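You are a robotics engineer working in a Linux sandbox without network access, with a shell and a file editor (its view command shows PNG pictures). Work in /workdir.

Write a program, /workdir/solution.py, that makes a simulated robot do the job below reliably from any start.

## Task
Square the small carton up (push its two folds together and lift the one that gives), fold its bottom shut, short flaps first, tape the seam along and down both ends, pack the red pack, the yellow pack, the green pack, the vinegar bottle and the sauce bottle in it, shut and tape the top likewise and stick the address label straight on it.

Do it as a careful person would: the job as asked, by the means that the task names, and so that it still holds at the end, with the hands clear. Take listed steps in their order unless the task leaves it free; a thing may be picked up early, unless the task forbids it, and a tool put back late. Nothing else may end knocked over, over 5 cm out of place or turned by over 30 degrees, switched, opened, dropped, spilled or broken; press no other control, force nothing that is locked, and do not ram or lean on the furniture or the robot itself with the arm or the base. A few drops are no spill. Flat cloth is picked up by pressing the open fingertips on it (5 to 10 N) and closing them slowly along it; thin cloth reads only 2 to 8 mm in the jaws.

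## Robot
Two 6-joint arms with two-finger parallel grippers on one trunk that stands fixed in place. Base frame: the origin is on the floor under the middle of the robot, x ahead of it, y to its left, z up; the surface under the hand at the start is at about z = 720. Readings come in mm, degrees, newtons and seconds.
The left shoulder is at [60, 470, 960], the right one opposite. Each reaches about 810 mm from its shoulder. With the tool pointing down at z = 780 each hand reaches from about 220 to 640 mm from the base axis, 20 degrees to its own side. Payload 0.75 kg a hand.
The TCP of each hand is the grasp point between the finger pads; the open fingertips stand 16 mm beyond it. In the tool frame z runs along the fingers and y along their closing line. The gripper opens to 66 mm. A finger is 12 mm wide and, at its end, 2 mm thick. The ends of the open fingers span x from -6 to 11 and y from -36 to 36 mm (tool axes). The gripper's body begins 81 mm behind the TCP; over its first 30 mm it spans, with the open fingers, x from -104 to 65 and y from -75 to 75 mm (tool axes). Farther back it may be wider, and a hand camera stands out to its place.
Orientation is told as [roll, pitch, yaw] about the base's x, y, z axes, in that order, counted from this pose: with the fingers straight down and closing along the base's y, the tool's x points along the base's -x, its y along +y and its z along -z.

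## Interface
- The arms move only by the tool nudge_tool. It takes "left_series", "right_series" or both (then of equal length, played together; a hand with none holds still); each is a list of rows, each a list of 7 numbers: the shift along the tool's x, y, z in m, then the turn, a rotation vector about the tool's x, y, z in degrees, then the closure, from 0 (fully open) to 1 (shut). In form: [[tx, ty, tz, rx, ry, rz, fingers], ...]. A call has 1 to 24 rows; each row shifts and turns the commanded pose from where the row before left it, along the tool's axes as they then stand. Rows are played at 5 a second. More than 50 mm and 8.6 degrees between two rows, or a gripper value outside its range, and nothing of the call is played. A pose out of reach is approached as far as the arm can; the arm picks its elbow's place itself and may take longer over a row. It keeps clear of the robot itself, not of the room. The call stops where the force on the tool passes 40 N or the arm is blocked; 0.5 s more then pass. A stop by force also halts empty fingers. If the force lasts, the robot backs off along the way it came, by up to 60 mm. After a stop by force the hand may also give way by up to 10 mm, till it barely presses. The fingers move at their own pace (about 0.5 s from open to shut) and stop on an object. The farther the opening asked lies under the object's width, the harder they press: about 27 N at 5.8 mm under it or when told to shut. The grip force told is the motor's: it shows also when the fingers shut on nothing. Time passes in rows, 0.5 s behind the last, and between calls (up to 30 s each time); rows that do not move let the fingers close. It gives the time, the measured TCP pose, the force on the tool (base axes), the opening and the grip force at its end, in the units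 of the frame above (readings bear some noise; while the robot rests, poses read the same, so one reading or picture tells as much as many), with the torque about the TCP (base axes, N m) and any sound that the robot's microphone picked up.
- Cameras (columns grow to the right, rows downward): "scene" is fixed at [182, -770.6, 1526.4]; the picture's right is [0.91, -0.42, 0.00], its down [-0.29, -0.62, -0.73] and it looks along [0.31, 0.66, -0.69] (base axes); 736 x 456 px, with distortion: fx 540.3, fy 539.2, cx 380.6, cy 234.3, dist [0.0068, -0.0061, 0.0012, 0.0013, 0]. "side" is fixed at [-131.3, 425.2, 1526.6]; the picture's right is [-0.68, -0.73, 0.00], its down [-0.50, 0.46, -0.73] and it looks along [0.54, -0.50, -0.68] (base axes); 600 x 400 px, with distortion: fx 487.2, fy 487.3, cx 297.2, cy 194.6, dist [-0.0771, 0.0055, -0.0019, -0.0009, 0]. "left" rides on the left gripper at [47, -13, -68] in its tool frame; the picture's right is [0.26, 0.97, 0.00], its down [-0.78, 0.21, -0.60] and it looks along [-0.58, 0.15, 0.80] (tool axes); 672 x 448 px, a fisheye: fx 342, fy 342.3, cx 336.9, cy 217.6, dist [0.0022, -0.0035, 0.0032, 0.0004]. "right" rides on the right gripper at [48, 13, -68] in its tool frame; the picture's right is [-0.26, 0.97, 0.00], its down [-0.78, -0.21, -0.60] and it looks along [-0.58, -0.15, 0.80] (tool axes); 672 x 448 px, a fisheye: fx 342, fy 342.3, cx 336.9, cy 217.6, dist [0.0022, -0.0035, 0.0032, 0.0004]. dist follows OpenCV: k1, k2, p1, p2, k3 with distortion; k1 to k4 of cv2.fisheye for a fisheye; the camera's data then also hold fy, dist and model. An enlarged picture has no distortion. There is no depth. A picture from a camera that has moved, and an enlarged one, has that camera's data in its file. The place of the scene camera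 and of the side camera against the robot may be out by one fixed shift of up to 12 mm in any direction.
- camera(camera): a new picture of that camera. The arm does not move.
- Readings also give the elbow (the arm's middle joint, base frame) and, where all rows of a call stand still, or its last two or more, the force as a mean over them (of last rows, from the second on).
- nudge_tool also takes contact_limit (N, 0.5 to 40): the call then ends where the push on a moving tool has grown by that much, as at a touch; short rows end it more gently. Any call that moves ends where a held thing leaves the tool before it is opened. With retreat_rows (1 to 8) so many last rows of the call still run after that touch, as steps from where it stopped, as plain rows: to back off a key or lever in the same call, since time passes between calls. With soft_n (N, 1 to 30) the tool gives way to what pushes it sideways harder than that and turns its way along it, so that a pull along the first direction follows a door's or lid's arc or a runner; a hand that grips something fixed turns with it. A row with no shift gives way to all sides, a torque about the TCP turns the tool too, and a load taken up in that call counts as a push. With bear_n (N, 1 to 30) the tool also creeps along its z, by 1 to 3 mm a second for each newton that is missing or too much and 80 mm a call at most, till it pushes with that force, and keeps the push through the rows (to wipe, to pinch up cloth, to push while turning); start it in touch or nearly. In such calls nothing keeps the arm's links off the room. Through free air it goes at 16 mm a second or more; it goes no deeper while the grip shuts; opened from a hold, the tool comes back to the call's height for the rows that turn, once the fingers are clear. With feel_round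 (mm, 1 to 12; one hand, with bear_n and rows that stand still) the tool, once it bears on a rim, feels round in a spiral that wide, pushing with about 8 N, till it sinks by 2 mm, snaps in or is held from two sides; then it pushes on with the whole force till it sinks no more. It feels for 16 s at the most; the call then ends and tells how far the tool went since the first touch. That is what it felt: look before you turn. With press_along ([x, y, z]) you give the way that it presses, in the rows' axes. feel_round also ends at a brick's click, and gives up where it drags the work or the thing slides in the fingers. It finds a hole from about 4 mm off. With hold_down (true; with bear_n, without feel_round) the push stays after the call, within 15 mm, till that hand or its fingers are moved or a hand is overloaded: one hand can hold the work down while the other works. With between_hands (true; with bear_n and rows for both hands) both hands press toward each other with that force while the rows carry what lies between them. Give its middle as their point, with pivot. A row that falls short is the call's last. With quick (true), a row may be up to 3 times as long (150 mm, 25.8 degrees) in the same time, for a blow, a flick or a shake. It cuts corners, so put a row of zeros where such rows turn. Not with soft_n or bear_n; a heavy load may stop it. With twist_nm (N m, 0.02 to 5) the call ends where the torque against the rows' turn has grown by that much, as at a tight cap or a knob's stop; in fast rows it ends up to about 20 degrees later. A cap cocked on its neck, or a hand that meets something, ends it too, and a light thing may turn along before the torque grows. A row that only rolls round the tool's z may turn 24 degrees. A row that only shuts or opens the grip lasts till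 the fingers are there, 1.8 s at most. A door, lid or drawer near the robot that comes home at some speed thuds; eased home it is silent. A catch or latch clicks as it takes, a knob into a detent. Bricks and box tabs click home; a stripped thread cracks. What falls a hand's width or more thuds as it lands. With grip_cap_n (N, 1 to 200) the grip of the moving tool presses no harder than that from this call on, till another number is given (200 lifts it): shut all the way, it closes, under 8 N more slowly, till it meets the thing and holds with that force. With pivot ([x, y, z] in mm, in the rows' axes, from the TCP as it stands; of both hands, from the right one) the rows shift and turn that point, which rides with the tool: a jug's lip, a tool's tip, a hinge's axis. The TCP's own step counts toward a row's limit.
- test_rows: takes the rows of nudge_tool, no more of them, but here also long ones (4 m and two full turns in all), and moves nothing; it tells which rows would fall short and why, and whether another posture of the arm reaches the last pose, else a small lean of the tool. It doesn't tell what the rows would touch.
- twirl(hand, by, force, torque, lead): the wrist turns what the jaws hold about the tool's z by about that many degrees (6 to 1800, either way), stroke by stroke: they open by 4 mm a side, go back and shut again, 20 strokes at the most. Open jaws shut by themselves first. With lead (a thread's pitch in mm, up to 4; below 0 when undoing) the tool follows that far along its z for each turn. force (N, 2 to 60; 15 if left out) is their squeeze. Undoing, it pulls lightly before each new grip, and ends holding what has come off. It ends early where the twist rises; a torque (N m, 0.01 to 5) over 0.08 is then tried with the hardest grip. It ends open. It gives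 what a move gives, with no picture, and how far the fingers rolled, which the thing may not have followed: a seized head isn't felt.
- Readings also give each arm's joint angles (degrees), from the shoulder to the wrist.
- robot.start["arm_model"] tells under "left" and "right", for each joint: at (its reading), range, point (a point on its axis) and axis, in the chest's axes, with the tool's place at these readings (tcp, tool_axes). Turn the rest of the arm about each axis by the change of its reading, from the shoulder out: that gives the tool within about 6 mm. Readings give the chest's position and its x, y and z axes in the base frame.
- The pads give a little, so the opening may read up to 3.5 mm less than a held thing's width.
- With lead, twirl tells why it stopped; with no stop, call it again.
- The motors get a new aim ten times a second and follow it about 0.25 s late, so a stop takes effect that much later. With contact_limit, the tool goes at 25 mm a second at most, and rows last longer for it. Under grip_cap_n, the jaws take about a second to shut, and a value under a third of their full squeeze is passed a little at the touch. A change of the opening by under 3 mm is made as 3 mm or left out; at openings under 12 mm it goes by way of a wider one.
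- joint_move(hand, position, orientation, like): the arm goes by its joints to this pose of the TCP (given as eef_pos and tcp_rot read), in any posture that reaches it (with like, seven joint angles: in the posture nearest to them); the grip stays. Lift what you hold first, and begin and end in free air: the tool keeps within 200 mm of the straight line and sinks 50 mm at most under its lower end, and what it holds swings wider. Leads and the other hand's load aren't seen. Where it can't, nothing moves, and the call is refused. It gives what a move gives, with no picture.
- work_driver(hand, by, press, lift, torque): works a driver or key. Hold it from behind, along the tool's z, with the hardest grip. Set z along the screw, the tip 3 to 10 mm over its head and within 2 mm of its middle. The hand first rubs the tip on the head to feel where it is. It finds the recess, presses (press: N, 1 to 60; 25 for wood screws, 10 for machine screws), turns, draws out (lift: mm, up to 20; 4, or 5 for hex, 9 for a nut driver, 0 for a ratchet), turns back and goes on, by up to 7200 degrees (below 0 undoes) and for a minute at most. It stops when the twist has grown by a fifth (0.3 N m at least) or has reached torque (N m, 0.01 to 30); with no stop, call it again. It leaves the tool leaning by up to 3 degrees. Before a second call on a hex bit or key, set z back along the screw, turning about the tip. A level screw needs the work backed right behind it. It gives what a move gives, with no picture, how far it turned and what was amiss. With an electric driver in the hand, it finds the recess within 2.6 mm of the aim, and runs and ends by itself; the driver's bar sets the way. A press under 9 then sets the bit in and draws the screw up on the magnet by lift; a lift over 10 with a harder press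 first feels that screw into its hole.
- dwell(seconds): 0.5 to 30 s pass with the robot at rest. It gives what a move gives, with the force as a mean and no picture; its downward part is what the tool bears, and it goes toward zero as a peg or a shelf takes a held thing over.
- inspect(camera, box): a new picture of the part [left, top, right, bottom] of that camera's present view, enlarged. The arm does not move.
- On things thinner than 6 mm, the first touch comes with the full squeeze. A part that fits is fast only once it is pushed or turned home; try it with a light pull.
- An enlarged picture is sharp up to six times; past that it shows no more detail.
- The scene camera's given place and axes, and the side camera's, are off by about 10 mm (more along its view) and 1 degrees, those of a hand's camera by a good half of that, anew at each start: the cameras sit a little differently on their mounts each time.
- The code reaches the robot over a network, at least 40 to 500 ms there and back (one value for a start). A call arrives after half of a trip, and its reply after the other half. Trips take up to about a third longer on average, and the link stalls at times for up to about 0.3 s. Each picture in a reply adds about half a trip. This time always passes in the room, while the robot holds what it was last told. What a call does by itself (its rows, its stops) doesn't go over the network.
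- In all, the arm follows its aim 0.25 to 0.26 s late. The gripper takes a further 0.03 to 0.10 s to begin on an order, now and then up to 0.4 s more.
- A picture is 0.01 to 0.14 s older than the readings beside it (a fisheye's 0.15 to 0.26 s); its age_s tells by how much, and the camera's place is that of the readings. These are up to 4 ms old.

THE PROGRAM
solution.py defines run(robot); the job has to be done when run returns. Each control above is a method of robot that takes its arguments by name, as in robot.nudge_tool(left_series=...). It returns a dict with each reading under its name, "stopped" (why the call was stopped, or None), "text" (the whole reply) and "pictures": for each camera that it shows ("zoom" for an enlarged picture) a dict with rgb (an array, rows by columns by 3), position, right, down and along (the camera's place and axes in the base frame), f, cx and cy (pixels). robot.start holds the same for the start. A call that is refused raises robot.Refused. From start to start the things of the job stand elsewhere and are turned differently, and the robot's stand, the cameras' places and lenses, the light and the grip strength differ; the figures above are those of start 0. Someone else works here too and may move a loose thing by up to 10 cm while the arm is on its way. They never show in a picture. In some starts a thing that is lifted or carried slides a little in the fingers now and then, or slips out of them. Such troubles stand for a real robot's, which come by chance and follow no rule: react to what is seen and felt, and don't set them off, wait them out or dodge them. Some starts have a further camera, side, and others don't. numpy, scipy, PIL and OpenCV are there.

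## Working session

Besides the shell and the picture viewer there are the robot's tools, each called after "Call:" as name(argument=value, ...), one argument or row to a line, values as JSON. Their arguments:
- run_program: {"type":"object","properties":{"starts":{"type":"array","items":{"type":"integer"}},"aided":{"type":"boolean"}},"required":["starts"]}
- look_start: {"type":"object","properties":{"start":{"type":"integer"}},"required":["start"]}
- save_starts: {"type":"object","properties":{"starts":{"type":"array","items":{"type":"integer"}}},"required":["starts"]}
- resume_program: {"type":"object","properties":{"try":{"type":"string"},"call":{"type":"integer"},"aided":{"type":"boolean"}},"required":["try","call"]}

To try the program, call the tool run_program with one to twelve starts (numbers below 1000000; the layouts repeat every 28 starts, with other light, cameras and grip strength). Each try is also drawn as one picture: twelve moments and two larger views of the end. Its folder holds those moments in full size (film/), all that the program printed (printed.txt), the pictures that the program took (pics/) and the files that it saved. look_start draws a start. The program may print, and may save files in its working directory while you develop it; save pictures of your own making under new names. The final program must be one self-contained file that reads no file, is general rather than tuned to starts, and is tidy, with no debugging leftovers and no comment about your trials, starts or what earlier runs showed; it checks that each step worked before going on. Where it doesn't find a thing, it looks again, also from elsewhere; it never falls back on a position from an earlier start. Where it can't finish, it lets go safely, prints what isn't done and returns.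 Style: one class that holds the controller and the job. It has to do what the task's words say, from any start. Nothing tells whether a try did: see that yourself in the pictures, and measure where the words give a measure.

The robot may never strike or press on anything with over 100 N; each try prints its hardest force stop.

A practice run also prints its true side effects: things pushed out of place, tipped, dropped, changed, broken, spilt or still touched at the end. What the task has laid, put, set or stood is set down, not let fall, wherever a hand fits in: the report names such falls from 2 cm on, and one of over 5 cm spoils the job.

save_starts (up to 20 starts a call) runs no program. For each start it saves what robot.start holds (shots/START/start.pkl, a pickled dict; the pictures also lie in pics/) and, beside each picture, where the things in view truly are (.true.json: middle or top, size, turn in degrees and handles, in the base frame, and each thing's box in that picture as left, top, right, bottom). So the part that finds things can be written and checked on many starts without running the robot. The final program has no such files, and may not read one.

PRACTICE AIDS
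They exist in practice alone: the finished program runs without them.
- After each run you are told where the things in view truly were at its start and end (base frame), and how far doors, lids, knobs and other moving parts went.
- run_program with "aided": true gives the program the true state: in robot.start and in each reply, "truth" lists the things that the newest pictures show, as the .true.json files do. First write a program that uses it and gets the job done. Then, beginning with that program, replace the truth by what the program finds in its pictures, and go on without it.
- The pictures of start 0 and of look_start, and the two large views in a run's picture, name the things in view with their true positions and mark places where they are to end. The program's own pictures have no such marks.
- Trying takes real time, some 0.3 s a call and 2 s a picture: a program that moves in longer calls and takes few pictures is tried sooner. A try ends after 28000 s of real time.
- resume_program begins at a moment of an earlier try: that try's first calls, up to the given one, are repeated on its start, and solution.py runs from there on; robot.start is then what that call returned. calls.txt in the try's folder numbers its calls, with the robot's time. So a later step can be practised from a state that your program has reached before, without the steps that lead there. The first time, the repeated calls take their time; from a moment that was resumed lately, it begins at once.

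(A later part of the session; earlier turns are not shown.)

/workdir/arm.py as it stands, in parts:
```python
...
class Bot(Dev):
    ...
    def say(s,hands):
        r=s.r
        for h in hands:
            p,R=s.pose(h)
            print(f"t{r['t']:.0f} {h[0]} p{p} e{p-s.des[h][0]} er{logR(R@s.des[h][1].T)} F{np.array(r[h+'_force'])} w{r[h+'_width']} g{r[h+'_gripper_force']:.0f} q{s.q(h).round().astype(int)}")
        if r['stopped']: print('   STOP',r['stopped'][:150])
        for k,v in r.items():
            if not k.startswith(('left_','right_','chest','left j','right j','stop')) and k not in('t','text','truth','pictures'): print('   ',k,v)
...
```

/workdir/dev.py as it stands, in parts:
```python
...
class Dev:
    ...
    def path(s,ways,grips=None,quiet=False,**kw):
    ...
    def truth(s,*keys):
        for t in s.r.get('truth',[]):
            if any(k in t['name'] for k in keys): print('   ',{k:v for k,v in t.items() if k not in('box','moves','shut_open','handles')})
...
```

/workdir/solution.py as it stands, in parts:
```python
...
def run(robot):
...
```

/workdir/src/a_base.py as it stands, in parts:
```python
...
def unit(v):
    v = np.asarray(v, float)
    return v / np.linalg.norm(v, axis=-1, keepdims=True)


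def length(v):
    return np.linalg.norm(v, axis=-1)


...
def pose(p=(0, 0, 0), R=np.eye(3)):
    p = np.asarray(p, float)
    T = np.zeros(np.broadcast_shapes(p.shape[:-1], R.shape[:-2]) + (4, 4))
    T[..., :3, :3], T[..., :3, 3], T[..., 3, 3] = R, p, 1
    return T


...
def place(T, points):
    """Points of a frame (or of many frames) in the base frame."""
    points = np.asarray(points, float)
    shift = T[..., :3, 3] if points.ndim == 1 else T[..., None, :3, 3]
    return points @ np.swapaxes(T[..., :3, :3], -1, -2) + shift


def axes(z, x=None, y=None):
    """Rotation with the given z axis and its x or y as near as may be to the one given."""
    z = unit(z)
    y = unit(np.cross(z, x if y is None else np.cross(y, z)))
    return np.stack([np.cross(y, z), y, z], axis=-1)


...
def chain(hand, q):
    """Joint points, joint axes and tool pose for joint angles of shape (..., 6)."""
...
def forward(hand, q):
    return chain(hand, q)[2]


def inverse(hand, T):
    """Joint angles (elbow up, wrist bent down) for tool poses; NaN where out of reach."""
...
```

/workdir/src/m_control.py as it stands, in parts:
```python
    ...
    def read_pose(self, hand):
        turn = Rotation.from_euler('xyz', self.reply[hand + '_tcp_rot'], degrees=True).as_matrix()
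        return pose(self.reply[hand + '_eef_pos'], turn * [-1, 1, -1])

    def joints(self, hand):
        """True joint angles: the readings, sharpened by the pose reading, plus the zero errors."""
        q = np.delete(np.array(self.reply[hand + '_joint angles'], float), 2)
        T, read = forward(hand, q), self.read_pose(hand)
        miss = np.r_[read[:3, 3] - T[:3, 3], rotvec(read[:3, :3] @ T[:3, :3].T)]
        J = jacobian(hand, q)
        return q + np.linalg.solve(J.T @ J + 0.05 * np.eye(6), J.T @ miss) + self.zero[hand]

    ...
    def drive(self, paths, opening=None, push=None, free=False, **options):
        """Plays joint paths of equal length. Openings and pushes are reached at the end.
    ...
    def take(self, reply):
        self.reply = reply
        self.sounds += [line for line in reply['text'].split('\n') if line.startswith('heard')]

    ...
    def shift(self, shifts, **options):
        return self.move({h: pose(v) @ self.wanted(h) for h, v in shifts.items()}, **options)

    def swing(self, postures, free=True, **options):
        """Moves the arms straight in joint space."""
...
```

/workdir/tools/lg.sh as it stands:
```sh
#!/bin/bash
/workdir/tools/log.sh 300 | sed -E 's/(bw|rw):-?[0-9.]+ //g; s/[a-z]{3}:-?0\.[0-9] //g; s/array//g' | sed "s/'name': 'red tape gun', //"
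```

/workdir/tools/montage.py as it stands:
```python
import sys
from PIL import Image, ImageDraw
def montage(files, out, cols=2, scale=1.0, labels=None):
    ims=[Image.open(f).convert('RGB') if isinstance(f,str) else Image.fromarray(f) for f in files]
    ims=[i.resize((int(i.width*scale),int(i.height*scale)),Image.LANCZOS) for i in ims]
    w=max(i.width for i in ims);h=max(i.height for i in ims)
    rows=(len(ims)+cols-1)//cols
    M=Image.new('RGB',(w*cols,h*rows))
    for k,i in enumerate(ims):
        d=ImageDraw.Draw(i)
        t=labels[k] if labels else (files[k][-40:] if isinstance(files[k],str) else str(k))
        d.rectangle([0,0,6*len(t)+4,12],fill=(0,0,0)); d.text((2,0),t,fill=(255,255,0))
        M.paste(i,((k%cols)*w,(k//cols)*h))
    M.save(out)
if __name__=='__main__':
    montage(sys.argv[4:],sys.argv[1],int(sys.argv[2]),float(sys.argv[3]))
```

```bash
cd /workdir; cat > src/b_const.py <<'E'

# Pairs of postures (left, right) from which the table is surveyed and the arms are calibrated.
SURVEY = [((18, -10, 102, 13, 85, 18), (40, 25, 48, 18, 106, 45)),
          ((-39, -17, 132, 53, 86, 27), (73, 36, 52, -23, 113, 0)),
          ((28, 45, 35, 4, 113, 32), (23, 42, 46, 36, 88, 102)),
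          ((65, 37, 64, -34, 114, -16), (28, -22, 142, 65, 39, 15)),
          ((61, 13, 82, 2, 67, -7), (49, -29, 128, -25, 68, 122)),
          ((45, 18, 72, 26, 74, 40), (-40, -10, 125, 35, 92, -5)),
          ((62, 49, 32, -15, 93, 127), (-17, 17, 84, 9, 87, -18)),
          ((26, 51, 43, 54, 74, 89), (7, 4, 92, 5, 88, 7))]
REST = np.array([25.0, -15, 100, 0, 95, 25])
E
cat > build.py <<'E'
"""Concatenates src/ into job.py (the self-contained program)."""
import glob
mod=''.join(open(f).read() for f in sorted(glob.glob('/workdir/src/[a-l]_*.py')))
order=['control','plan','sight','find','square','carry','flaps','tape','pack','label','job']
import os
meth='\n'.join(open(f'/workdir/src/m_{n}.py').read() for n in order if os.path.exists(f'/workdir/src/m_{n}.py'))
open('/workdir/job.py','w').write(mod+'\n\nclass Packer:\n    """The controller and the job."""\n\n'+meth+'\n\ndef run(robot):\n    Packer(robot).work()\n')
E
python build.py; python - <<'E'
from job import *
import pickle
np.set_printoptions(precision=0,suppress=True,linewidth=160)
S=np.array(SURVEY+[(REST,REST)],float)
def pts(h,Q):
    P,L,T=chain(h,Q); return np.concatenate([place(T,np.array([[0,0,16],[0,77,-90],[0,-77,-90],[-104,0,-120],[65,0,-85.]])),P[:,2:4]],1)
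for a,b in zip(S,S[1:]):
    L=pts('left',np.linspace(a[0],b[0],20)); R=pts('right',np.linspace(a[1],b[1],20))
    print(L[...,2].min().round(),R[...,2].min().round(),L[...,0].max().round(),R[...,0].max().round(),length(L[:,:,None]-R[:,None]).min().round())
print(forward('left',REST)[:3,3])
for s in range(28):
    st=pickle.load(open(f'shots/{s}/start.pkl','rb')); q={h:np.delete(st[h+'_joint angles'],2) for h in HANDS}
    L=pts('left',np.linspace(q['left'],S[0,0],20)); R=pts('right',np.linspace(q['right'],S[0,1],20))
    print(s,np.array(st['left_eef_pos']),np.array(st['right_eef_pos']),L[...,2].min().round(),R[...,2].min().round(),length(L[:,:,None]-R[:,None]).min().round(),end=' | ' if s%2==0 else '\n')
E
```

```text
1012.0 993.0 454.0 505.0 350.0
972.0 954.0 633.0 618.0 283.0
954.0 977.0 628.0 618.0 186.0
956.0 960.0 377.0 346.0 198.0
1008.0 960.0 473.0 362.0 280.0
952.0 961.0 474.0 577.0 445.0
919.0 961.0 632.0 577.0 402.0
951.0 1009.0 632.0 533.0 435.0
[ 313.  352. 1092.]
0 [ 301.  186. 1108.] [ 279.  -74. 1061.] 1045.0 1045.0 116.0 | 1 [ 346.  336. 1088.] [350. -35. 989.] 1045.0 973.0 236.0
2 [ 309.  172. 1097.] [ 346.  -66. 1036.] 1045.0 1020.0 109.0 | 3 [ 344.  237. 1062.] [342. -82. 990.] 1045.0 974.0 179.0
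4 [ 334.  252. 1054.] [344. -76. 990.] 1038.0 974.0 184.0 | 5 [ 337.  247. 1097.] [348. -57. 990.] 1045.0 974.0 184.0
6 [ 308.  283. 1102.] [346. -66. 989.] 1045.0 973.0 226.0 | 7 [ 337.  247. 1105.] [ 286.  -41. 1066.] 1045.0 1050.0 148.0
8 [337. 102. 990.] [ 357. -215. 1021.] 974.0 1004.0 165.0 | 9 [ 398.  409. 1053.] [287.  28. 988.] 1037.0 972.0 256.0
10 [ 290.  204. 1118.] [345. -73. 990.] 1045.0 974.0 185.0 | 11 [ 287.  753. 1041.] [347. -59. 989.] 1026.0 974.0 350.0
12 [372. 189. 991.] [ 336. -106.  990.] 975.0 974.0 144.0 | 13 [ 307.  331. 1025.] [288.   6. 989.] 1009.0 972.0 174.0
14 [ 293.  383. 1029.] [352.   4. 988.] 1013.0 972.0 233.0 | 15 [ 329.  257. 1099.] [350. -39. 989.] 1045.0 973.0 179.0
16 [ 365.  310. 1088.] [ 286.  -40. 1063.] 1045.0 1047.0 210.0 | 17 [ 327.  261. 1117.] [ 287.  -25. 1055.] 1045.0 1038.0 150.0
18 [ 284.  756. 1070.] [ 276.  -86. 1074.] 1045.0 1058.0 350.0 | 19 [ 301.  185. 1104.] [ 287.  -32. 1047.] 1045.0 1031.0 85.0
20 [ 381.  291. 1021.] [ 278.  -77. 1061.] 1004.0 1045.0 240.0 | 21 [ 335.  111. 1023.] [ 332. -119.  991.] 1008.0 975.0 80.0
22 [ 336.  108. 1022.] [ 266. -112. 1080.] 1007.0 1065.0 111.0 | 23 [ 340.  702. 1080.] [ 323. -141. 1022.] 1045.0 1006.0 350.0
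24 [ 381.  344. 1115.] [351. -29. 989.] 1045.0 974.0 253.0 | 25 [ 354.  396. 1092.] [352.  -6. 989.] 1045.0 973.0 268.0
26 [ 311.  168. 1079.] [ 367. -196.  991.] 1045.0 975.0 233.0 | 27 [ 308.  175. 1106.] [343. -82. 990.] 1045.0 973.0 158.0
```

```bash
cd /workdir; cat > dv.py <<'E'
"""Dev harness around job.Packer (not part of the final program)."""
import sys,pickle,os,time,traceback
import numpy as np
np.set_printoptions(precision=1,suppress=True,linewidth=170)
import job
from job import *
def tolog(): sys.stdout=open('log.txt','w',buffering=1)
class Spy:
    """wraps the robot: counts calls, keeps truths"""
    def __init__(s,robot,n=0):
        s.r=robot; s.start=robot.start; s.Refused=robot.Refused; s.T={}; s.n=n; s.note(robot.start)
    def note(s,r):
        s.last=r
        for t in r.get('truth',[]): s.T[t['name']]=t
    def __getattr__(s,k):
        f=getattr(s.r,k)
        def g(**a):
            r=f(**a); s.n+=1; s.note(r)
            if r.get('stopped'): print('   STOP',r['stopped'][:140])
            for key in r:
                if 'approached' in key: print('   SHORT',key,r[key])
            return r
        return g
def ncalls(robot): return robot.n
def handcam(h):
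    s=SIDE[h]; return pose([47,-13*s,-68],np.column_stack([unit([.26*s,.97,0]),unit([-.78,.21*s,-.6]),unit([-.58,.15*s,.8])]))
def view(h,eye,target,roll=0,up=16):
    C=handcam(h); ca=rot(Y,up)@C[:3,2]; d=unit(np.array(target,float)-eye)
    R=axes(d,x=rot(d,roll)@-X)@axes(ca,x=X).T
    return pose(np.array(eye,float)-R@C[:3,3],R)
E
cat > solution.py <<'E'
import sys; sys.path.insert(0,'/workdir')
from dv import *
def run(robot):
    tolog(); r=Spy(robot); p=Packer(r); shots=[]
    def shot(h):
        x=r.camera(camera=h); p.take(x); pic=x['pictures'][h]; shots.append((h,p.joints(h),p.sense[h].copy(),p.read_pose(h),pic,x.get('truth')))
    def still(hs): p.drive({h:[p.goal[h]]*2 for h in hs})
    p.shift({'right':Z*20}); 
    for L,R in SURVEY:
        p.swing({'left':np.array(L,float),'right':np.array(R,float)}); still(HANDS)
        for h in HANDS: shot(h)
    p.swing({'left':REST,'right':REST})
    fixed={}
    for c in('scene','side'):
        try: fixed[c]=r.camera(camera=c)['pictures'][c]
        except Exception as e: print(e)
    T=r.T
    for h,name,off in(('right','red tape gun',[-60,0,200]),('right','address label',[-90,0,170]),('left','yellow pack',[-70,0,230]),('left','vinegar bottle',[-70,0,230])):
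        if name in T:
            c=np.array(T[name]['centre'],float)
            for back in range(0,200,20):
                q=inverse(h,view(h,c+off-unit((c-[60,470*SIDE[h],0])*[1,1,0])*back,c))
                if np.isfinite(q).all() and q[2]>25 and q[4]<120: break
            p.swing({h:q}); still([h]); shot(h)
    pickle.dump((shots,fixed,T),open('data.pkl','wb'))
    p.swing({'left':REST,'right':REST})
E
```

```text
(no output)
```

Call:
run_program(
  starts=[0,1,2,3],
  aided=true,
)

```text
start 0: the program crashed; ended at 6 s after 4 calls; force stops 0; side effects: none; picture: runs/061_start0/film.png
truly, at the start (base frame, mm): small carton middle [460.0, -76.0, 722.0], turned -87.0 degrees; red pack middle [355.0, 174.0, 782.0], turned -14.0 degrees; small carton inside top [398.0, -80.0, 798.0], turned -87.0 degrees; yellow pack middle [370.0, 247.0, 782.0], turned -11.0 degrees; green pack middle [384.0, 321.0, 782.0], turned -8.0 degrees; vinegar bottle middle [454.0, 185.0, 772.0], turned -11.0 degrees; sauce bottle middle [472.0, 274.0, 772.0], turned -11.0 degrees; address label middle [460.0, -409.0, 795.0], turned -84.0 degrees; small carton left bottom flap middle [356.0, -47.0, 728.0], turned to 0.0 degrees (shut 90.0, open 0.0); small carton front bottom flap middle [354.0, -82.0, 722.0], turned to 0.0 degrees (shut 90.0, open 0.0); small carton back bottom flap middle [363.0, -232.0, 731.0], turned to 0.0 degrees (shut 90.0, open 0.0); small carton left wall middle [458.0, -41.0, 728.0], turned to 2.0 degrees (shut 90.0, open 0.0); small carton right bottom flap middle [369.0, -267.0, 724.0], turned to -0.0 degrees (shut 90.0, open 0.0); sampler tray middle [409.0, 240.0, 727.0], turned -11.0 degrees; small carton back wall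 middle [469.0, -226.0, 731.0], turned to 178.0 degrees (shut 90.0, open 0.0); small carton left top flap middle [560.0, -35.0, 728.0], turned to 0.0 degrees (shut 90.0, open 0.0)
truly, at the end (base frame, mm): small carton middle [460.0, -76.0, 722.0], turned -87.0 degrees; red pack middle [355.0, 174.0, 782.0], turned -14.0 degrees; small carton inside top [398.0, -80.0, 798.0], turned -87.0 degrees; yellow pack middle [370.0, 247.0, 782.0], turned -11.0 degrees; green pack middle [384.0, 321.0, 782.0], turned -8.0 degrees; vinegar bottle middle [454.0, 185.0, 772.0], turned -11.0 degrees; sauce bottle middle [472.0, 274.0, 772.0], turned -11.0 degrees; address label middle [460.0, -409.0, 795.0], turned -84.0 degrees; sampler tray middle [409.0, 240.0, 727.0], turned -11.0 degrees; small carton left bottom flap middle [356.0, -47.0, 728.0], turned to 0.0 degrees (shut 90.0, open 0.0); small carton front bottom flap middle [354.0, -82.0, 722.0], turned to 0.0 degrees (shut 90.0, open 0.0); small carton back bottom flap middle [363.0, -232.0, 731.0], turned to 0.0 degrees (shut 90.0, open 0.0); small carton left wall middle [458.0, -41.0, 728.0], turned to 2.0 degrees (shut 90.0, open 0.0); small carton back wall middle [469.0, -226.0, 731.0], turned to 178.0 degrees (shut 90.0, open 0.0); small carton right bottom flap middle [369.0, -267.0, 724.0], turned to -0.0 degrees (shut 90.0, open 0.0); bench scale tare button middle [574.0, 479.0, 747.0], slid to -0.0 (shut 0.0, open 2.0)
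truly, parts that move: small carton left bottom flap turns from 90 (shut) to 0 (open) degrees: 0 at the start, 0 to 0 on the way, 0 at the end; small carton front bottom flap turns from 90 (shut) to 0 (open) degrees: 0 at the start, 0 to 0 on the way, 0 at the end; small carton back bottom flap turns from 90 (shut) to 0 (open) degrees: 0 at the start, 0 to 0 on the way, 0 at the end; small carton left wall turns from 90 (shut) to 0 (open) degrees: 2 at the start, 2 to 2 on the way, 2 at the end; small carton right bottom flap turns from 90 (shut) to 0 (open) degrees: -0 at the start, -0 to -0 on the way, -0 at the end; small carton back wall turns from 90 (shut) to 0 (open) degrees: 178 at the start, 178 to 178 on the way, 178 at the end; small carton left top flap turns from 90 (shut) to 0 (open) degrees: 0 at the start, 0 to 0 on the way, 0 at the end; bench scale tare button slides from 0 (shut) to 2 (open) mm: -0 at the start, -0 to -0 on the way, -0 at the end
Traceback (most recent call last):
  File "solution.py", line 11, in run
    for h in HANDS: shot(h)
                    ~~~~^^^
  File "solution.py", line 6, in shot
    x=r.camera(camera=h); p.take(x); pic=x['pictures'][h]; shots.append((h,p.joints(h),p.sense[h].copy(),p.read_pose(h),pic,x.get('truth')))
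                                                                           ~~~~~~~~^^^
  File "/workdir/job.py", line 210, in joints
    q = np.delete(np.array(self.reply[hand + '_joint angles'], float), 2)
                           ~~~~~~~~~~^^^^^^^^^^^^^^^^^^^^^^^^
KeyError: 'left_joint angles'

start 1: the program crashed; ended at 4 s after 4 calls; force stops 0; side effects: none; picture: runs/061_start1/film.png
truly, at the start (base frame, mm): small carton middle [424.0, 18.0, 722.0], turned -83.0 degrees; red pack middle [563.0, 334.0, 782.0], turned 107.0 degrees; small carton inside top [362.0, 11.0, 798.0], turned -83.0 degrees; yellow pack middle [493.0, 308.0, 782.0], turned 110.0 degrees; green pack middle [422.0, 283.0, 782.0], turned 113.0 degrees; vinegar bottle middle [503.0, 413.0, 772.0], turned 110.0 degrees; sauce bottle middle [418.0, 382.0, 772.0], turned 110.0 degrees; address label middle [459.0, -331.0, 795.0], turned -83.0 degrees; small carton front bottom flap middle [318.0, 6.0, 722.0], turned to 0.0 degrees (shut 90.0, open 0.0); small carton left bottom flap middle [318.0, 41.0, 728.0], turned to 0.0 degrees (shut 90.0, open 0.0); small carton back bottom flap middle [336.0, -143.0, 731.0], turned to 0.0 degrees (shut 90.0, open 0.0); small carton left wall middle [420.0, 53.0, 728.0], turned to 2.0 degrees (shut 90.0, open 0.0); small carton back wall middle [441.0, -131.0, 731.0], turned to 178.0 degrees (shut 90.0, open 0.0); small carton right bottom flap middle [344.0, -178.0, 724.0], turned to -0.0 degrees (shut 90.0, open 0.0); small carton right wall middle [446.0, -166.0, 724.0], turned to 2.0 degrees (shut 90.0, open 0.0); small carton left top flap middle [522.0, 65.0, 728.0], turned to 0.0 degrees (shut 90.0, open 0.0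)
truly, at the end (base frame, mm): small carton middle [424.0, 18.0, 722.0], turned -83.0 degrees; red pack middle [563.0, 334.0, 782.0], turned 107.0 degrees; small carton inside top [362.0, 11.0, 798.0], turned -83.0 degrees; yellow pack middle [493.0, 308.0, 782.0], turned 110.0 degrees; green pack middle [422.0, 283.0, 782.0], turned 113.0 degrees; vinegar bottle middle [503.0, 413.0, 772.0], turned 110.0 degrees; sauce bottle middle [418.0, 382.0, 772.0], turned 110.0 degrees; address label middle [459.0, -331.0, 795.0], turned -83.0 degrees; sampler tray middle [479.0, 346.0, 727.0], turned 110.0 degrees; small carton back bottom flap middle [336.0, -143.0, 731.0], turned to 0.0 degrees (shut 90.0, open 0.0); small carton back wall middle [441.0, -131.0, 731.0], turned to 178.0 degrees (shut 90.0, open 0.0); small carton right bottom flap middle [344.0, -178.0, 724.0], turned to -0.0 degrees (shut 90.0, open 0.0); small carton right wall middle [446.0, -166.0, 724.0], turned to 2.0 degrees (shut 90.0, open 0.0); small carton front bottom flap middle [318.0, 6.0, 722.0], turned to 0.0 degrees (shut 90.0, open 0.0); small carton back top flap middle [547.0, -118.0, 731.0], turned to 0.0 degrees (shut 90.0, open 0.0); small carton left bottom flap middle [318.0, 41.0, 728.0], turned to 0.0 degrees (shut 90.0, open 0.0)
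truly, parts that move: small carton front bottom flap turns from 90 (shut) to 0 (open) degrees: 0 at the start, 0 to 0 on the way, 0 at the end; small carton left bottom flap turns from 90 (shut) to 0 (open) degrees: 0 at the start, 0 to 0 on the way, 0 at the end; small carton back bottom flap turns from 90 (shut) to 0 (open) degrees: 0 at the start, 0 to 0 on the way, 0 at the end; small carton left wall turns from 90 (shut) to 0 (open) degrees: 2 at the start, 2 to 2 on the way, 2 at the end; small carton back wall turns from 90 (shut) to 0 (open) degrees: 178 at the start, 178 to 178 on the way, 178 at the end; small carton right bottom flap turns from 90 (shut) to 0 (open) degrees: -0 at the start, -0 to -0 on the way, -0 at the end; small carton right wall turns from 90 (shut) to 0 (open) degrees: 2 at the start, 2 to 2 on the way, 2 at the end; small carton left top flap turns from 90 (shut) to 0 (open) degrees: 0 at the start, 0 to 0 on the way, 0 at the end
Traceback (most recent call last):
  File "solution.py", line 11, in run
    for h in HANDS: shot(h)
                    ~~~~^^^
  File "solution.py", line 6, in shot
    x=r.camera(camera=h); p.take(x); pic=x['pictures'][h]; shots.append((h,p.joints(h),p.sense[h].copy(),p.read_pose(h),pic,x.get('truth')))
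                                                                           ~~~~~~~~^^^
  File "/workdir/job.py", line 210, in joints
    q = np.delete(np.array(self.reply[hand + '_joint angles'], float), 2)
                           ~~~~~~~~~~^^^^^^^^^^^^^^^^^^^^^^^^
KeyError: 'left_joint angles'

start 2: the program crashed; ended at 4 s after 4 calls; force stops 0; side effects: none; picture: runs/061_start2/film.png
truly, at the start (base frame, mm): small carton middle [447.0, -24.0, 722.0], turned -80.0 degrees; red pack middle [625.0, 317.0, 782.0], turned 148.0 degrees; small carton inside top [386.0, -35.0, 798.0], turned -80.0 degrees; yellow pack middle [589.0, 252.0, 782.0], turned 151.0 degrees; green pack middle [553.0, 186.0, 782.0], turned 154.0 degrees; vinegar bottle middle [528.0, 337.0, 772.0], turned 151.0 degrees; sauce bottle middle [484.0, 258.0, 772.0], turned 151.0 degrees; address label middle [553.0, -359.0, 795.0], turned -77.0 degrees; small carton left bottom flap middle [340.0, -8.0, 728.0], turned to 0.0 degrees (shut 90.0, open 0.0); small carton front bottom flap middle [343.0, -43.0, 722.0], turned to 0.0 degrees (shut 90.0, open 0.0); small carton back bottom flap middle [369.0, -191.0, 731.0], turned to 0.0 degrees (shut 90.0, open 0.0); small carton left wall middle [441.0, 10.0, 728.0], turned to 2.0 degrees (shut 90.0, open 0.0); small carton back wall middle [473.0, -172.0, 731.0], turned to 178.0 degrees (shut 90.0, open 0.0); small carton right bottom flap middle [379.0, -224.0, 724.0], turned to -0.0 degrees (shut 90.0, open 0.0); small carton right wall middle [480.0, -207.0, 724.0], turned to 2.0 degrees (shut 90.0, open 0.0); small carton left top flap middle [542.0, 28.0, 728.0], turned to 0.0 degrees (shut 90.0, open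 0.0)
truly, at the end (base frame, mm): small carton middle [447.0, -24.0, 722.0], turned -80.0 degrees; red pack middle [625.0, 317.0, 782.0], turned 148.0 degrees; small carton inside top [386.0, -35.0, 798.0], turned -80.0 degrees; yellow pack middle [589.0, 252.0, 782.0], turned 151.0 degrees; green pack middle [553.0, 186.0, 782.0], turned 154.0 degrees; vinegar bottle middle [528.0, 337.0, 772.0], turned 151.0 degrees; sauce bottle middle [484.0, 258.0, 772.0], turned 151.0 degrees; address label middle [553.0, -359.0, 795.0], turned -77.0 degrees; small carton back bottom flap middle [369.0, -191.0, 731.0], turned to 0.0 degrees (shut 90.0, open 0.0); small carton back wall middle [473.0, -172.0, 731.0], turned to 178.0 degrees (shut 90.0, open 0.0); small carton right bottom flap middle [379.0, -224.0, 724.0], turned to -0.0 degrees (shut 90.0, open 0.0); sampler tray middle [554.0, 271.0, 727.0], turned 151.0 degrees; small carton front bottom flap middle [343.0, -43.0, 722.0], turned to 0.0 degrees (shut 90.0, open 0.0); small carton left bottom flap middle [340.0, -8.0, 728.0], turned to 0.0 degrees (shut 90.0, open 0.0); small carton right wall middle [480.0, -207.0, 724.0], turned to 2.0 degrees (shut 90.0, open 0.0); small carton left wall middle [441.0, 10.0, 728.0], turned to 2.0 degrees (shut 90.0, open 0.0)
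truly, parts that move: small carton left bottom flap turns from 90 (shut) to 0 (open) degrees: 0 at the start, 0 to 0 on the way, 0 at the end; small carton front bottom flap turns from 90 (shut) to 0 (open) degrees: 0 at the start, 0 to 0 on the way, 0 at the end; small carton back bottom flap turns from 90 (shut) to 0 (open) degrees: 0 at the start, 0 to 0 on the way, 0 at the end; small carton left wall turns from 90 (shut) to 0 (open) degrees: 2 at the start, 2 to 2 on the way, 2 at the end; small carton back wall turns from 90 (shut) to 0 (open) degrees: 178 at the start, 178 to 178 on the way, 178 at the end; small carton right bottom flap turns from 90 (shut) to 0 (open) degrees: -0 at the start, -0 to -0 on the way, -0 at the end; small carton right wall turns from 90 (shut) to 0 (open) degrees: 2 at the start, 2 to 2 on the way, 2 at the end; small carton left top flap turns from 90 (shut) to 0 (open) degrees: 0 at the start, 0 to 0 on the way, 0 at the end
Traceback (most recent call last):
  File "solution.py", line 11, in run
    for h in HANDS: shot(h)
                    ~~~~^^^
  File "solution.py", line 6, in shot
    x=r.camera(camera=h); p.take(x); pic=x['pictures'][h]; shots.append((h,p.joints(h),p.sense[h].copy(),p.read_pose(h),pic,x.get('truth')))
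                                                                           ~~~~~~~~^^^
  File "/workdir/job.py", line 210, in joints
    q = np.delete(np.array(self.reply[hand + '_joint angles'], float), 2)
                           ~~~~~~~~~~^^^^^^^^^^^^^^^^^^^^^^^^
KeyError: 'left_joint angles'

start 3: the program crashed; ended at 4 s after 4 calls; force stops 0; side effects: none; picture: runs/061_start3/film.png
truly, at the start (base frame, mm): small carton middle [424.0, -32.0, 722.0], turned -83.0 degrees; red pack middle [249.0, 310.0, 782.0], turned -82.0 degrees; small carton inside top [362.0, -39.0, 798.0], turned -83.0 degrees; yellow pack middle [322.0, 324.0, 782.0], turned -79.0 degrees; green pack middle [396.0, 339.0, 782.0], turned -76.0 degrees; vinegar bottle middle [297.0, 222.0, 772.0], turned -79.0 degrees; sauce bottle middle [385.0, 240.0, 772.0], turned -79.0 degrees; address label middle [459.0, -381.0, 795.0], turned -83.0 degrees; small carton front bottom flap middle [318.0, -44.0, 722.0], turned to 0.0 degrees (shut 90.0, open 0.0); small carton left bottom flap middle [318.0, -9.0, 728.0], turned to 0.0 degrees (shut 90.0, open 0.0); small carton back bottom flap middle [336.0, -193.0, 731.0], turned to 0.0 degrees (shut 90.0, open 0.0); small carton left wall middle [420.0, 3.0, 728.0], turned to 2.0 degrees (shut 90.0, open 0.0); small carton back wall middle [441.0, -181.0, 731.0], turned to 178.0 degrees (shut 90.0, open 0.0); small carton right bottom flap middle [344.0, -228.0, 724.0], turned to -0.0 degrees (shut 90.0, open 0.0); small carton right wall middle [446.0, -216.0, 724.0], turned to 2.0 degrees (shut 90.0, open 0.0); small carton left top flap middle [522.0, 15.0, 728.0], turned to 0.0 degrees (shut 90.0, open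 0.0)
truly, at the end (base frame, mm): small carton middle [424.0, -32.0, 722.0], turned -83.0 degrees; red pack middle [249.0, 310.0, 782.0], turned -82.0 degrees; small carton inside top [362.0, -39.0, 798.0], turned -83.0 degrees; yellow pack middle [322.0, 324.0, 782.0], turned -79.0 degrees; green pack middle [396.0, 339.0, 782.0], turned -76.0 degrees; vinegar bottle middle [297.0, 222.0, 772.0], turned -79.0 degrees; sauce bottle middle [385.0, 240.0, 772.0], turned -79.0 degrees; address label middle [459.0, -381.0, 795.0], turned -83.0 degrees; sampler tray middle [330.0, 285.0, 727.0], turned -79.0 degrees; small carton back wall middle [441.0, -181.0, 731.0], turned to 178.0 degrees (shut 90.0, open 0.0); small carton back bottom flap middle [336.0, -193.0, 731.0], turned to 0.0 degrees (shut 90.0, open 0.0); small carton right bottom flap middle [344.0, -228.0, 724.0], turned to -0.0 degrees (shut 90.0, open 0.0); small carton right wall middle [446.0, -216.0, 724.0], turned to 2.0 degrees (shut 90.0, open 0.0); small carton front bottom flap middle [318.0, -44.0, 722.0], turned to 0.0 degrees (shut 90.0, open 0.0); small carton left bottom flap middle [318.0, -9.0, 728.0], turned to 0.0 degrees (shut 90.0, open 0.0); small carton left wall middle [420.0, 3.0, 728.0], turned to 2.0 degrees (shut 90.0, open 0.0)
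truly, parts that move: small carton front bottom flap turns from 90 (shut) to 0 (open) degrees: 0 at the start, 0 to 0 on the way, 0 at the end; small carton left bottom flap turns from 90 (shut) to 0 (open) degrees: 0 at the start, 0 to 0 on the way, 0 at the end; small carton back bottom flap turns from 90 (shut) to 0 (open) degrees: 0 at the start, 0 to 0 on the way, 0 at the end; small carton left wall turns from 90 (shut) to 0 (open) degrees: 2 at the start, 2 to 2 on the way, 2 at the end; small carton back wall turns from 90 (shut) to 0 (open) degrees: 178 at the start, 178 to 178 on the way, 178 at the end; small carton right bottom flap turns from 90 (shut) to 0 (open) degrees: -0 at the start, -0 to -0 on the way, -0 at the end; small carton right wall turns from 90 (shut) to 0 (open) degrees: 2 at the start, 2 to 2 on the way, 2 at the end; small carton left top flap turns from 90 (shut) to 0 (open) degrees: 0 at the start, 0 to 0 on the way, 0 at the end
Traceback (most recent call last):
  File "solution.py", line 11, in run
    for h in HANDS: shot(h)
                    ~~~~^^^
  File "solution.py", line 6, in shot
    x=r.camera(camera=h); p.take(x); pic=x['pictures'][h]; shots.append((h,p.joints(h),p.sense[h].copy(),p.read_pose(h),pic,x.get('truth')))
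                                                                           ~~~~~~~~^^^
  File "/workdir/job.py", line 210, in joints
    q = np.delete(np.array(self.reply[hand + '_joint angles'], float), 2)
                           ~~~~~~~~~~^^^^^^^^^^^^^^^^^^^^^^^^
KeyError: 'left_joint angles'
```

```bash
cd /workdir
cat > mock.py <<'E'
"""Kinematic stand-in for the robot (dev only)."""
import pickle,sys,copy,os
sys.path.insert(0,'/workdir')
from job import *
class Refused(Exception): pass
class Mock:
    Refused=Refused
    def __init__(s,start=0,truth=None):
        s.start=pickle.load(open(f'/workdir/shots/{start}/start.pkl','rb')); s.t=0; s.calls=0; s.pics=0
        sys.path.insert(0,'/workdir/tools'); import layout
        s.truth=list((truth or layout.truth(start)).values()); s.start['truth']=s.truth
        s.aim={h:pose(s.start[h+'_eef_pos'],Rotation.from_euler('xyz',s.start[h+'_tcp_rot'],degrees=True).as_matrix()*[-1,1,-1]) for h in HANDS}; s.w={h:66. for h in HANDS}
    def reply(s):
        r=dict(stopped=None,text='',t=s.t,truth=s.truth); s.calls+=1
        for h in HANDS:
            q=inverse(h,s.aim[h]); q=q+sag(h,q); T=forward(h,q)
            r.update({h+'_eef_pos':T[:3,3].round(1).tolist(),h+'_tcp_rot':Rotation.from_matrix(T[:3,:3]*[-1,1,-1]).as_euler('xyz',degrees=True).round(1).tolist(),h+'_force':[0,0,0],h+'_moment':[0,0,0],h+'_width':s.w[h],h+'_gripper_force':0,h+'_joint angles':np.insert(q,2,0).round(1).tolist()})
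        return r
    def nudge_tool(s,**k):
        n=set()
        for h in HANDS:
            for row in k.get(h+'_series',[]):
                assert length(np.array(row[:3]))<=.05 and length(np.array(row[3:6]))<=8.6 and 0<=row[6]<=1,row
                s.aim[h]=s.aim[h]@pose(np.array(row[:3])*1000,rot(row[3:6])); s.w[h]=66*(1-row[6]); n.add(len(k[h+'_series']))
        assert len(n)==1 and 1<=max(n)<=24,n
        s.t+=.5+.2*max(n); return s.reply()
    def dwell(s,seconds): s.t+=seconds; return s.reply()
    def camera(s,camera): s.pics+=1; return dict(stopped=None,text='',pictures={camera:copy.deepcopy(s.start['pictures'][camera])},truth=s.truth)
    def inspect(s,camera,box): s.pics+=1; return dict(stopped=None,text='',pictures={'zoom':copy.deepcopy(s.start['pictures'][camera])},truth=s.truth)
if __name__=='__main__':
    import runpy; os.makedirs('/tmp/mock',exist_ok=True); os.chdir('/tmp/mock'); os.environ['MOCK']='1'
    for a in sys.argv[1:] or ['0']:
        m=Mock(int(a)); runpy.run_path('/workdir/solution.py')['run'](m); sys.stdout=sys.__stdout__; print('start',a,'calls',m.calls,'pics',m.pics,'t',round(m.t))
E
sed -i 's/x=r.camera(camera=h); p.take(x); pic/x=r.camera(camera=h); pic/' solution.py; python mock.py 0 2 27; cat /tmp/mock/log.txt
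```

```text
start 0 calls 26 pics 21 t 48
start 2 calls 26 pics 21 t 49
start 27 calls 26 pics 21 t 49
```

Call:
run_program(
  starts=[0,1,7],
  aided=true,
)

```text
start 0: the program ran to its end; ended at 82 s after 50 calls; force stops 0; side effects: none; picture: runs/062_start0/film.png
truly, at the start (base frame, mm): small carton middle [460.0, -76.0, 722.0], turned -87.0 degrees; red pack middle [355.0, 174.0, 782.0], turned -14.0 degrees; small carton inside top [398.0, -80.0, 798.0], turned -87.0 degrees; yellow pack middle [370.0, 247.0, 782.0], turned -11.0 degrees; green pack middle [384.0, 321.0, 782.0], turned -8.0 degrees; vinegar bottle middle [454.0, 185.0, 772.0], turned -11.0 degrees; sauce bottle middle [472.0, 274.0, 772.0], turned -11.0 degrees; address label middle [460.0, -409.0, 795.0], turned -84.0 degrees; small carton left bottom flap middle [356.0, -47.0, 728.0], turned to 0.0 degrees (shut 90.0, open 0.0); small carton front bottom flap middle [354.0, -82.0, 722.0], turned to 0.0 degrees (shut 90.0, open 0.0); small carton back bottom flap middle [363.0, -232.0, 731.0], turned to 0.0 degrees (shut 90.0, open 0.0); small carton left wall middle [458.0, -41.0, 728.0], turned to 2.0 degrees (shut 90.0, open 0.0); small carton right bottom flap middle [369.0, -267.0, 724.0], turned to -0.0 degrees (shut 90.0, open 0.0); sampler tray middle [409.0, 240.0, 727.0], turned -11.0 degrees; small carton back wall middle [469.0, -226.0, 731.0], turned to 178.0 degrees (shut 90.0, open 0.0); small carton left top flap middle [560.0, -35.0, 728.0], turned to 0.0 degrees (shut 90.0, open 0.0)
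truly, at the end (base frame, mm): small carton middle [460.0, -76.0, 722.0], turned -87.0 degrees; red pack middle [355.0, 174.0, 782.0], turned -14.0 degrees; small carton inside top [398.0, -80.0, 798.0], turned -87.0 degrees; yellow pack middle [370.0, 247.0, 782.0], turned -11.0 degrees; green pack middle [384.0, 321.0, 782.0], turned -8.0 degrees; vinegar bottle middle [454.0, 185.0, 772.0], turned -11.0 degrees; sauce bottle middle [472.0, 274.0, 772.0], turned -11.0 degrees; address label middle [460.0, -409.0, 795.0], turned -84.0 degrees; label feeder middle [486.0, -406.0, 757.0], turned -84.0 degrees; small carton right bottom flap middle [369.0, -267.0, 724.0], turned to -0.0 degrees (shut 90.0, open 0.0); small carton back bottom flap middle [363.0, -232.0, 731.0], turned to 0.0 degrees (shut 90.0, open 0.0); sampler tray middle [409.0, 240.0, 727.0], turned -11.0 degrees; small carton back wall middle [469.0, -226.0, 731.0], turned to 178.0 degrees (shut 90.0, open 0.0)
truly, parts that move: small carton left bottom flap turns from 90 (shut) to 0 (open) degrees: 0 at the start, 0 to 0 on the way, 0 at the end; small carton front bottom flap turns from 90 (shut) to 0 (open) degrees: 0 at the start, 0 to 0 on the way, 0 at the end; small carton back bottom flap turns from 90 (shut) to 0 (open) degrees: 0 at the start, 0 to 0 on the way, 0 at the end; small carton left wall turns from 90 (shut) to 0 (open) degrees: 2 at the start, 2 to 2 on the way, 2 at the end; small carton right bottom flap turns from 90 (shut) to 0 (open) degrees: -0 at the start, -0 to -0 on the way, -0 at the end; small carton back wall turns from 90 (shut) to 0 (open) degrees: 178 at the start, 178 to 178 on the way, 178 at the end; small carton left top flap turns from 90 (shut) to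 0 (open) degrees: 0 at the start, 0 to 0 on the way, 0 at the end; bench scale tare button slides from 0 (shut) to 2 (open) mm: -0 at the start, -0 to -0 on the way, -0 at the end

start 1: the program ran to its end; ended at 68 s after 50 calls; force stops 0; side effects: none; picture: runs/062_start1/film.png
truly, at the start (base frame, mm): small carton middle [424.0, 18.0, 722.0], turned -83.0 degrees; red pack middle [563.0, 334.0, 782.0], turned 107.0 degrees; small carton inside top [362.0, 11.0, 798.0], turned -83.0 degrees; yellow pack middle [493.0, 308.0, 782.0], turned 110.0 degrees; green pack middle [422.0, 283.0, 782.0], turned 113.0 degrees; vinegar bottle middle [503.0, 413.0, 772.0], turned 110.0 degrees; sauce bottle middle [418.0, 382.0, 772.0], turned 110.0 degrees; address label middle [459.0, -331.0, 795.0], turned -83.0 degrees; small carton front bottom flap middle [318.0, 6.0, 722.0], turned to 0.0 degrees (shut 90.0, open 0.0); small carton left bottom flap middle [318.0, 41.0, 728.0], turned to 0.0 degrees (shut 90.0, open 0.0); small carton back bottom flap middle [336.0, -143.0, 731.0], turned to 0.0 degrees (shut 90.0, open 0.0); small carton left wall middle [420.0, 53.0, 728.0], turned to 2.0 degrees (shut 90.0, open 0.0); small carton back wall middle [441.0, -131.0, 731.0], turned to 178.0 degrees (shut 90.0, open 0.0); small carton right bottom flap middle [344.0, -178.0, 724.0], turned to -0.0 degrees (shut 90.0, open 0.0); small carton right wall middle [446.0, -166.0, 724.0], turned to 2.0 degrees (shut 90.0, open 0.0); small carton left top flap middle [522.0, 65.0, 728.0], turned to 0.0 degrees (shut 90.0, open 0.0)
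truly, at the end (base frame, mm): small carton middle [424.0, 18.0, 722.0], turned -83.0 degrees; red pack middle [563.0, 334.0, 782.0], turned 107.0 degrees; small carton inside top [362.0, 11.0, 798.0], turned -83.0 degrees; yellow pack middle [493.0, 308.0, 782.0], turned 110.0 degrees; green pack middle [422.0, 283.0, 782.0], turned 113.0 degrees; vinegar bottle middle [503.0, 413.0, 772.0], turned 110.0 degrees; sauce bottle middle [418.0, 382.0, 772.0], turned 110.0 degrees; address label middle [459.0, -331.0, 795.0], turned -83.0 degrees; label feeder middle [485.0, -328.0, 757.0], turned -83.0 degrees; sampler tray middle [479.0, 346.0, 727.0], turned 110.0 degrees; small carton right bottom flap middle [344.0, -178.0, 724.0], turned to -0.0 degrees (shut 90.0, open 0.0); red tape gun middle [502.0, -471.0, 749.0], turned 12.0 degrees; small carton back bottom flap middle [336.0, -143.0, 731.0], turned to 0.0 degrees (shut 90.0, open 0.0); small carton right wall middle [446.0, -166.0, 724.0], turned to 2.0 degrees (shut 90.0, open 0.0); small carton back wall middle [441.0, -131.0, 731.0], turned to 178.0 degrees (shut 90.0, open 0.0)
truly, parts that move: small carton front bottom flap turns from 90 (shut) to 0 (open) degrees: 0 at the start, 0 to 0 on the way, 0 at the end; small carton left bottom flap turns from 90 (shut) to 0 (open) degrees: 0 at the start, 0 to 0 on the way, 0 at the end; small carton back bottom flap turns from 90 (shut) to 0 (open) degrees: 0 at the start, 0 to 0 on the way, 0 at the end; small carton left wall turns from 90 (shut) to 0 (open) degrees: 2 at the start, 2 to 2 on the way, 2 at the end; small carton back wall turns from 90 (shut) to 0 (open) degrees: 178 at the start, 178 to 178 on the way, 178 at the end; small carton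 right bottom flap turns from 90 (shut) to 0 (open) degrees: -0 at the start, -0 to -0 on the way, -0 at the end; small carton right wall turns from 90 (shut) to 0 (open) degrees: 2 at the start, 2 to 2 on the way, 2 at the end; small carton left top flap turns from 90 (shut) to 0 (open) degrees: 0 at the start, 0 to 0 on the way, 0 at the end

start 7: the program ran to its end; ended at 58 s after 50 calls; force stops 0; side effects: none; picture: runs/062_start7/film.png
truly, at the start (base frame, mm): small carton middle [363.0, -38.0, 722.0], turned -64.0 degrees; red pack middle [360.0, 336.0, 782.0], turned -92.0 degrees; small carton inside top [307.0, -65.0, 798.0], turned -64.0 degrees; yellow pack middle [435.0, 338.0, 782.0], turned -89.0 degrees; green pack middle [510.0, 340.0, 782.0], turned -86.0 degrees; vinegar bottle middle [392.0, 242.0, 772.0], turned -89.0 degrees; sauce bottle middle [482.0, 244.0, 772.0], turned -89.0 degrees; address label middle [455.0, -364.0, 795.0], turned -87.0 degrees; small carton left bottom flap middle [255.0, -50.0, 728.0], turned to 0.0 degrees (shut 90.0, open 0.0); small carton left wall middle [347.0, -6.0, 728.0], turned to 2.0 degrees (shut 90.0, open 0.0); small carton front bottom flap middle [267.0, -84.0, 722.0], turned to 0.0 degrees (shut 90.0, open 0.0); small carton left top flap middle [439.0, 39.0, 728.0], turned to 0.0 degrees (shut 90.0, open 0.0); small carton back bottom flap middle [332.0, -219.0, 731.0], turned to 0.0 degrees (shut 90.0, open 0.0); small carton back wall middle [428.0, -172.0, 731.0], turned to 178.0 degrees (shut 90.0, open 0.0); small carton front top flap middle [458.0, 9.0, 722.0], turned to 0.0 degrees (shut 90.0, open 0.0); sampler tray middle [436.0, 298.0, 727.0],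 turned -89.0 degrees
truly, at the end (base frame, mm): small carton middle [363.0, -38.0, 722.0], turned -64.0 degrees; red pack middle [360.0, 336.0, 782.0], turned -92.0 degrees; small carton inside top [307.0, -65.0, 798.0], turned -64.0 degrees; yellow pack middle [435.0, 338.0, 782.0], turned -89.0 degrees; green pack middle [510.0, 340.0, 782.0], turned -86.0 degrees; vinegar bottle middle [392.0, 242.0, 772.0], turned -89.0 degrees; sauce bottle middle [482.0, 244.0, 772.0], turned -89.0 degrees; address label middle [455.0, -364.0, 795.0], turned -87.0 degrees; label feeder middle [481.0, -362.0, 757.0], turned -87.0 degrees; small carton right bottom flap middle [351.0, -249.0, 724.0], turned to -0.0 degrees (shut 90.0, open 0.0); small carton back bottom flap middle [332.0, -219.0, 731.0], turned to 0.0 degrees (shut 90.0, open 0.0); sampler tray middle [436.0, 298.0, 727.0], turned -89.0 degrees; small carton back wall middle [428.0, -172.0, 731.0], turned to 178.0 degrees (shut 90.0, open 0.0); bench scale tare button middle [524.0, 529.0, 747.0], slid to -0.0 (shut 0.0, open 2.0); red tape gun middle [497.0, -546.0, 749.0], turned 12.0 degrees
truly, parts that move: small carton left bottom flap turns from 90 (shut) to 0 (open) degrees: 0 at the start, 0 to 0 on the way, 0 at the end; small carton left wall turns from 90 (shut) to 0 (open) degrees: 2 at the start, 2 to 2 on the way, 2 at the end; small carton front bottom flap turns from 90 (shut) to 0 (open) degrees: 0 at the start, 0 to 0 on the way, 0 at the end; small carton left top flap turns from 90 (shut) to 0 (open) degrees: 0 at the start, 0 to 0 on the way, 0 at the end; small carton back bottom flap turns from 90 (shut) to 0 (open) degrees: 0 at the start, 0 to 0 on the way, 0 at the end; small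 carton back wall turns from 90 (shut) to 0 (open) degrees: 178 at the start, 178 to 178 on the way, 178 at the end; small carton front top flap turns from 90 (shut) to 0 (open) degrees: 0 at the start, 0 to 0 on the way, 0 at the end; small carton back top flap turns from 90 (shut) to 0 (open) degrees: 0 at the start, 0 to 0 on the way, 0 at the end
```

```bash
cd /workdir; cat runs/062_start*/log.txt; ls -la --time-style=full-iso runs/062_start*/data.pkl; python3 tools/montage.py view/m.png 5 0.55 $(ls runs/062_start1/pics/*.png | grep -v '/000_' | grep -E 'left|right')
```

```text
-rw-r--r-- 1 agent agent 19864259 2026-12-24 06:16:21.011470888 +0000 runs/062_start0/data.pkl
-rw-r--r-- 1 agent agent 19864379 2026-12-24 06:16:12.859471254 +0000 runs/062_start1/data.pkl
-rw-r--r-- 1 agent agent 19865479 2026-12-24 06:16:12.599471265 +0000 runs/062_start7/data.pkl
```

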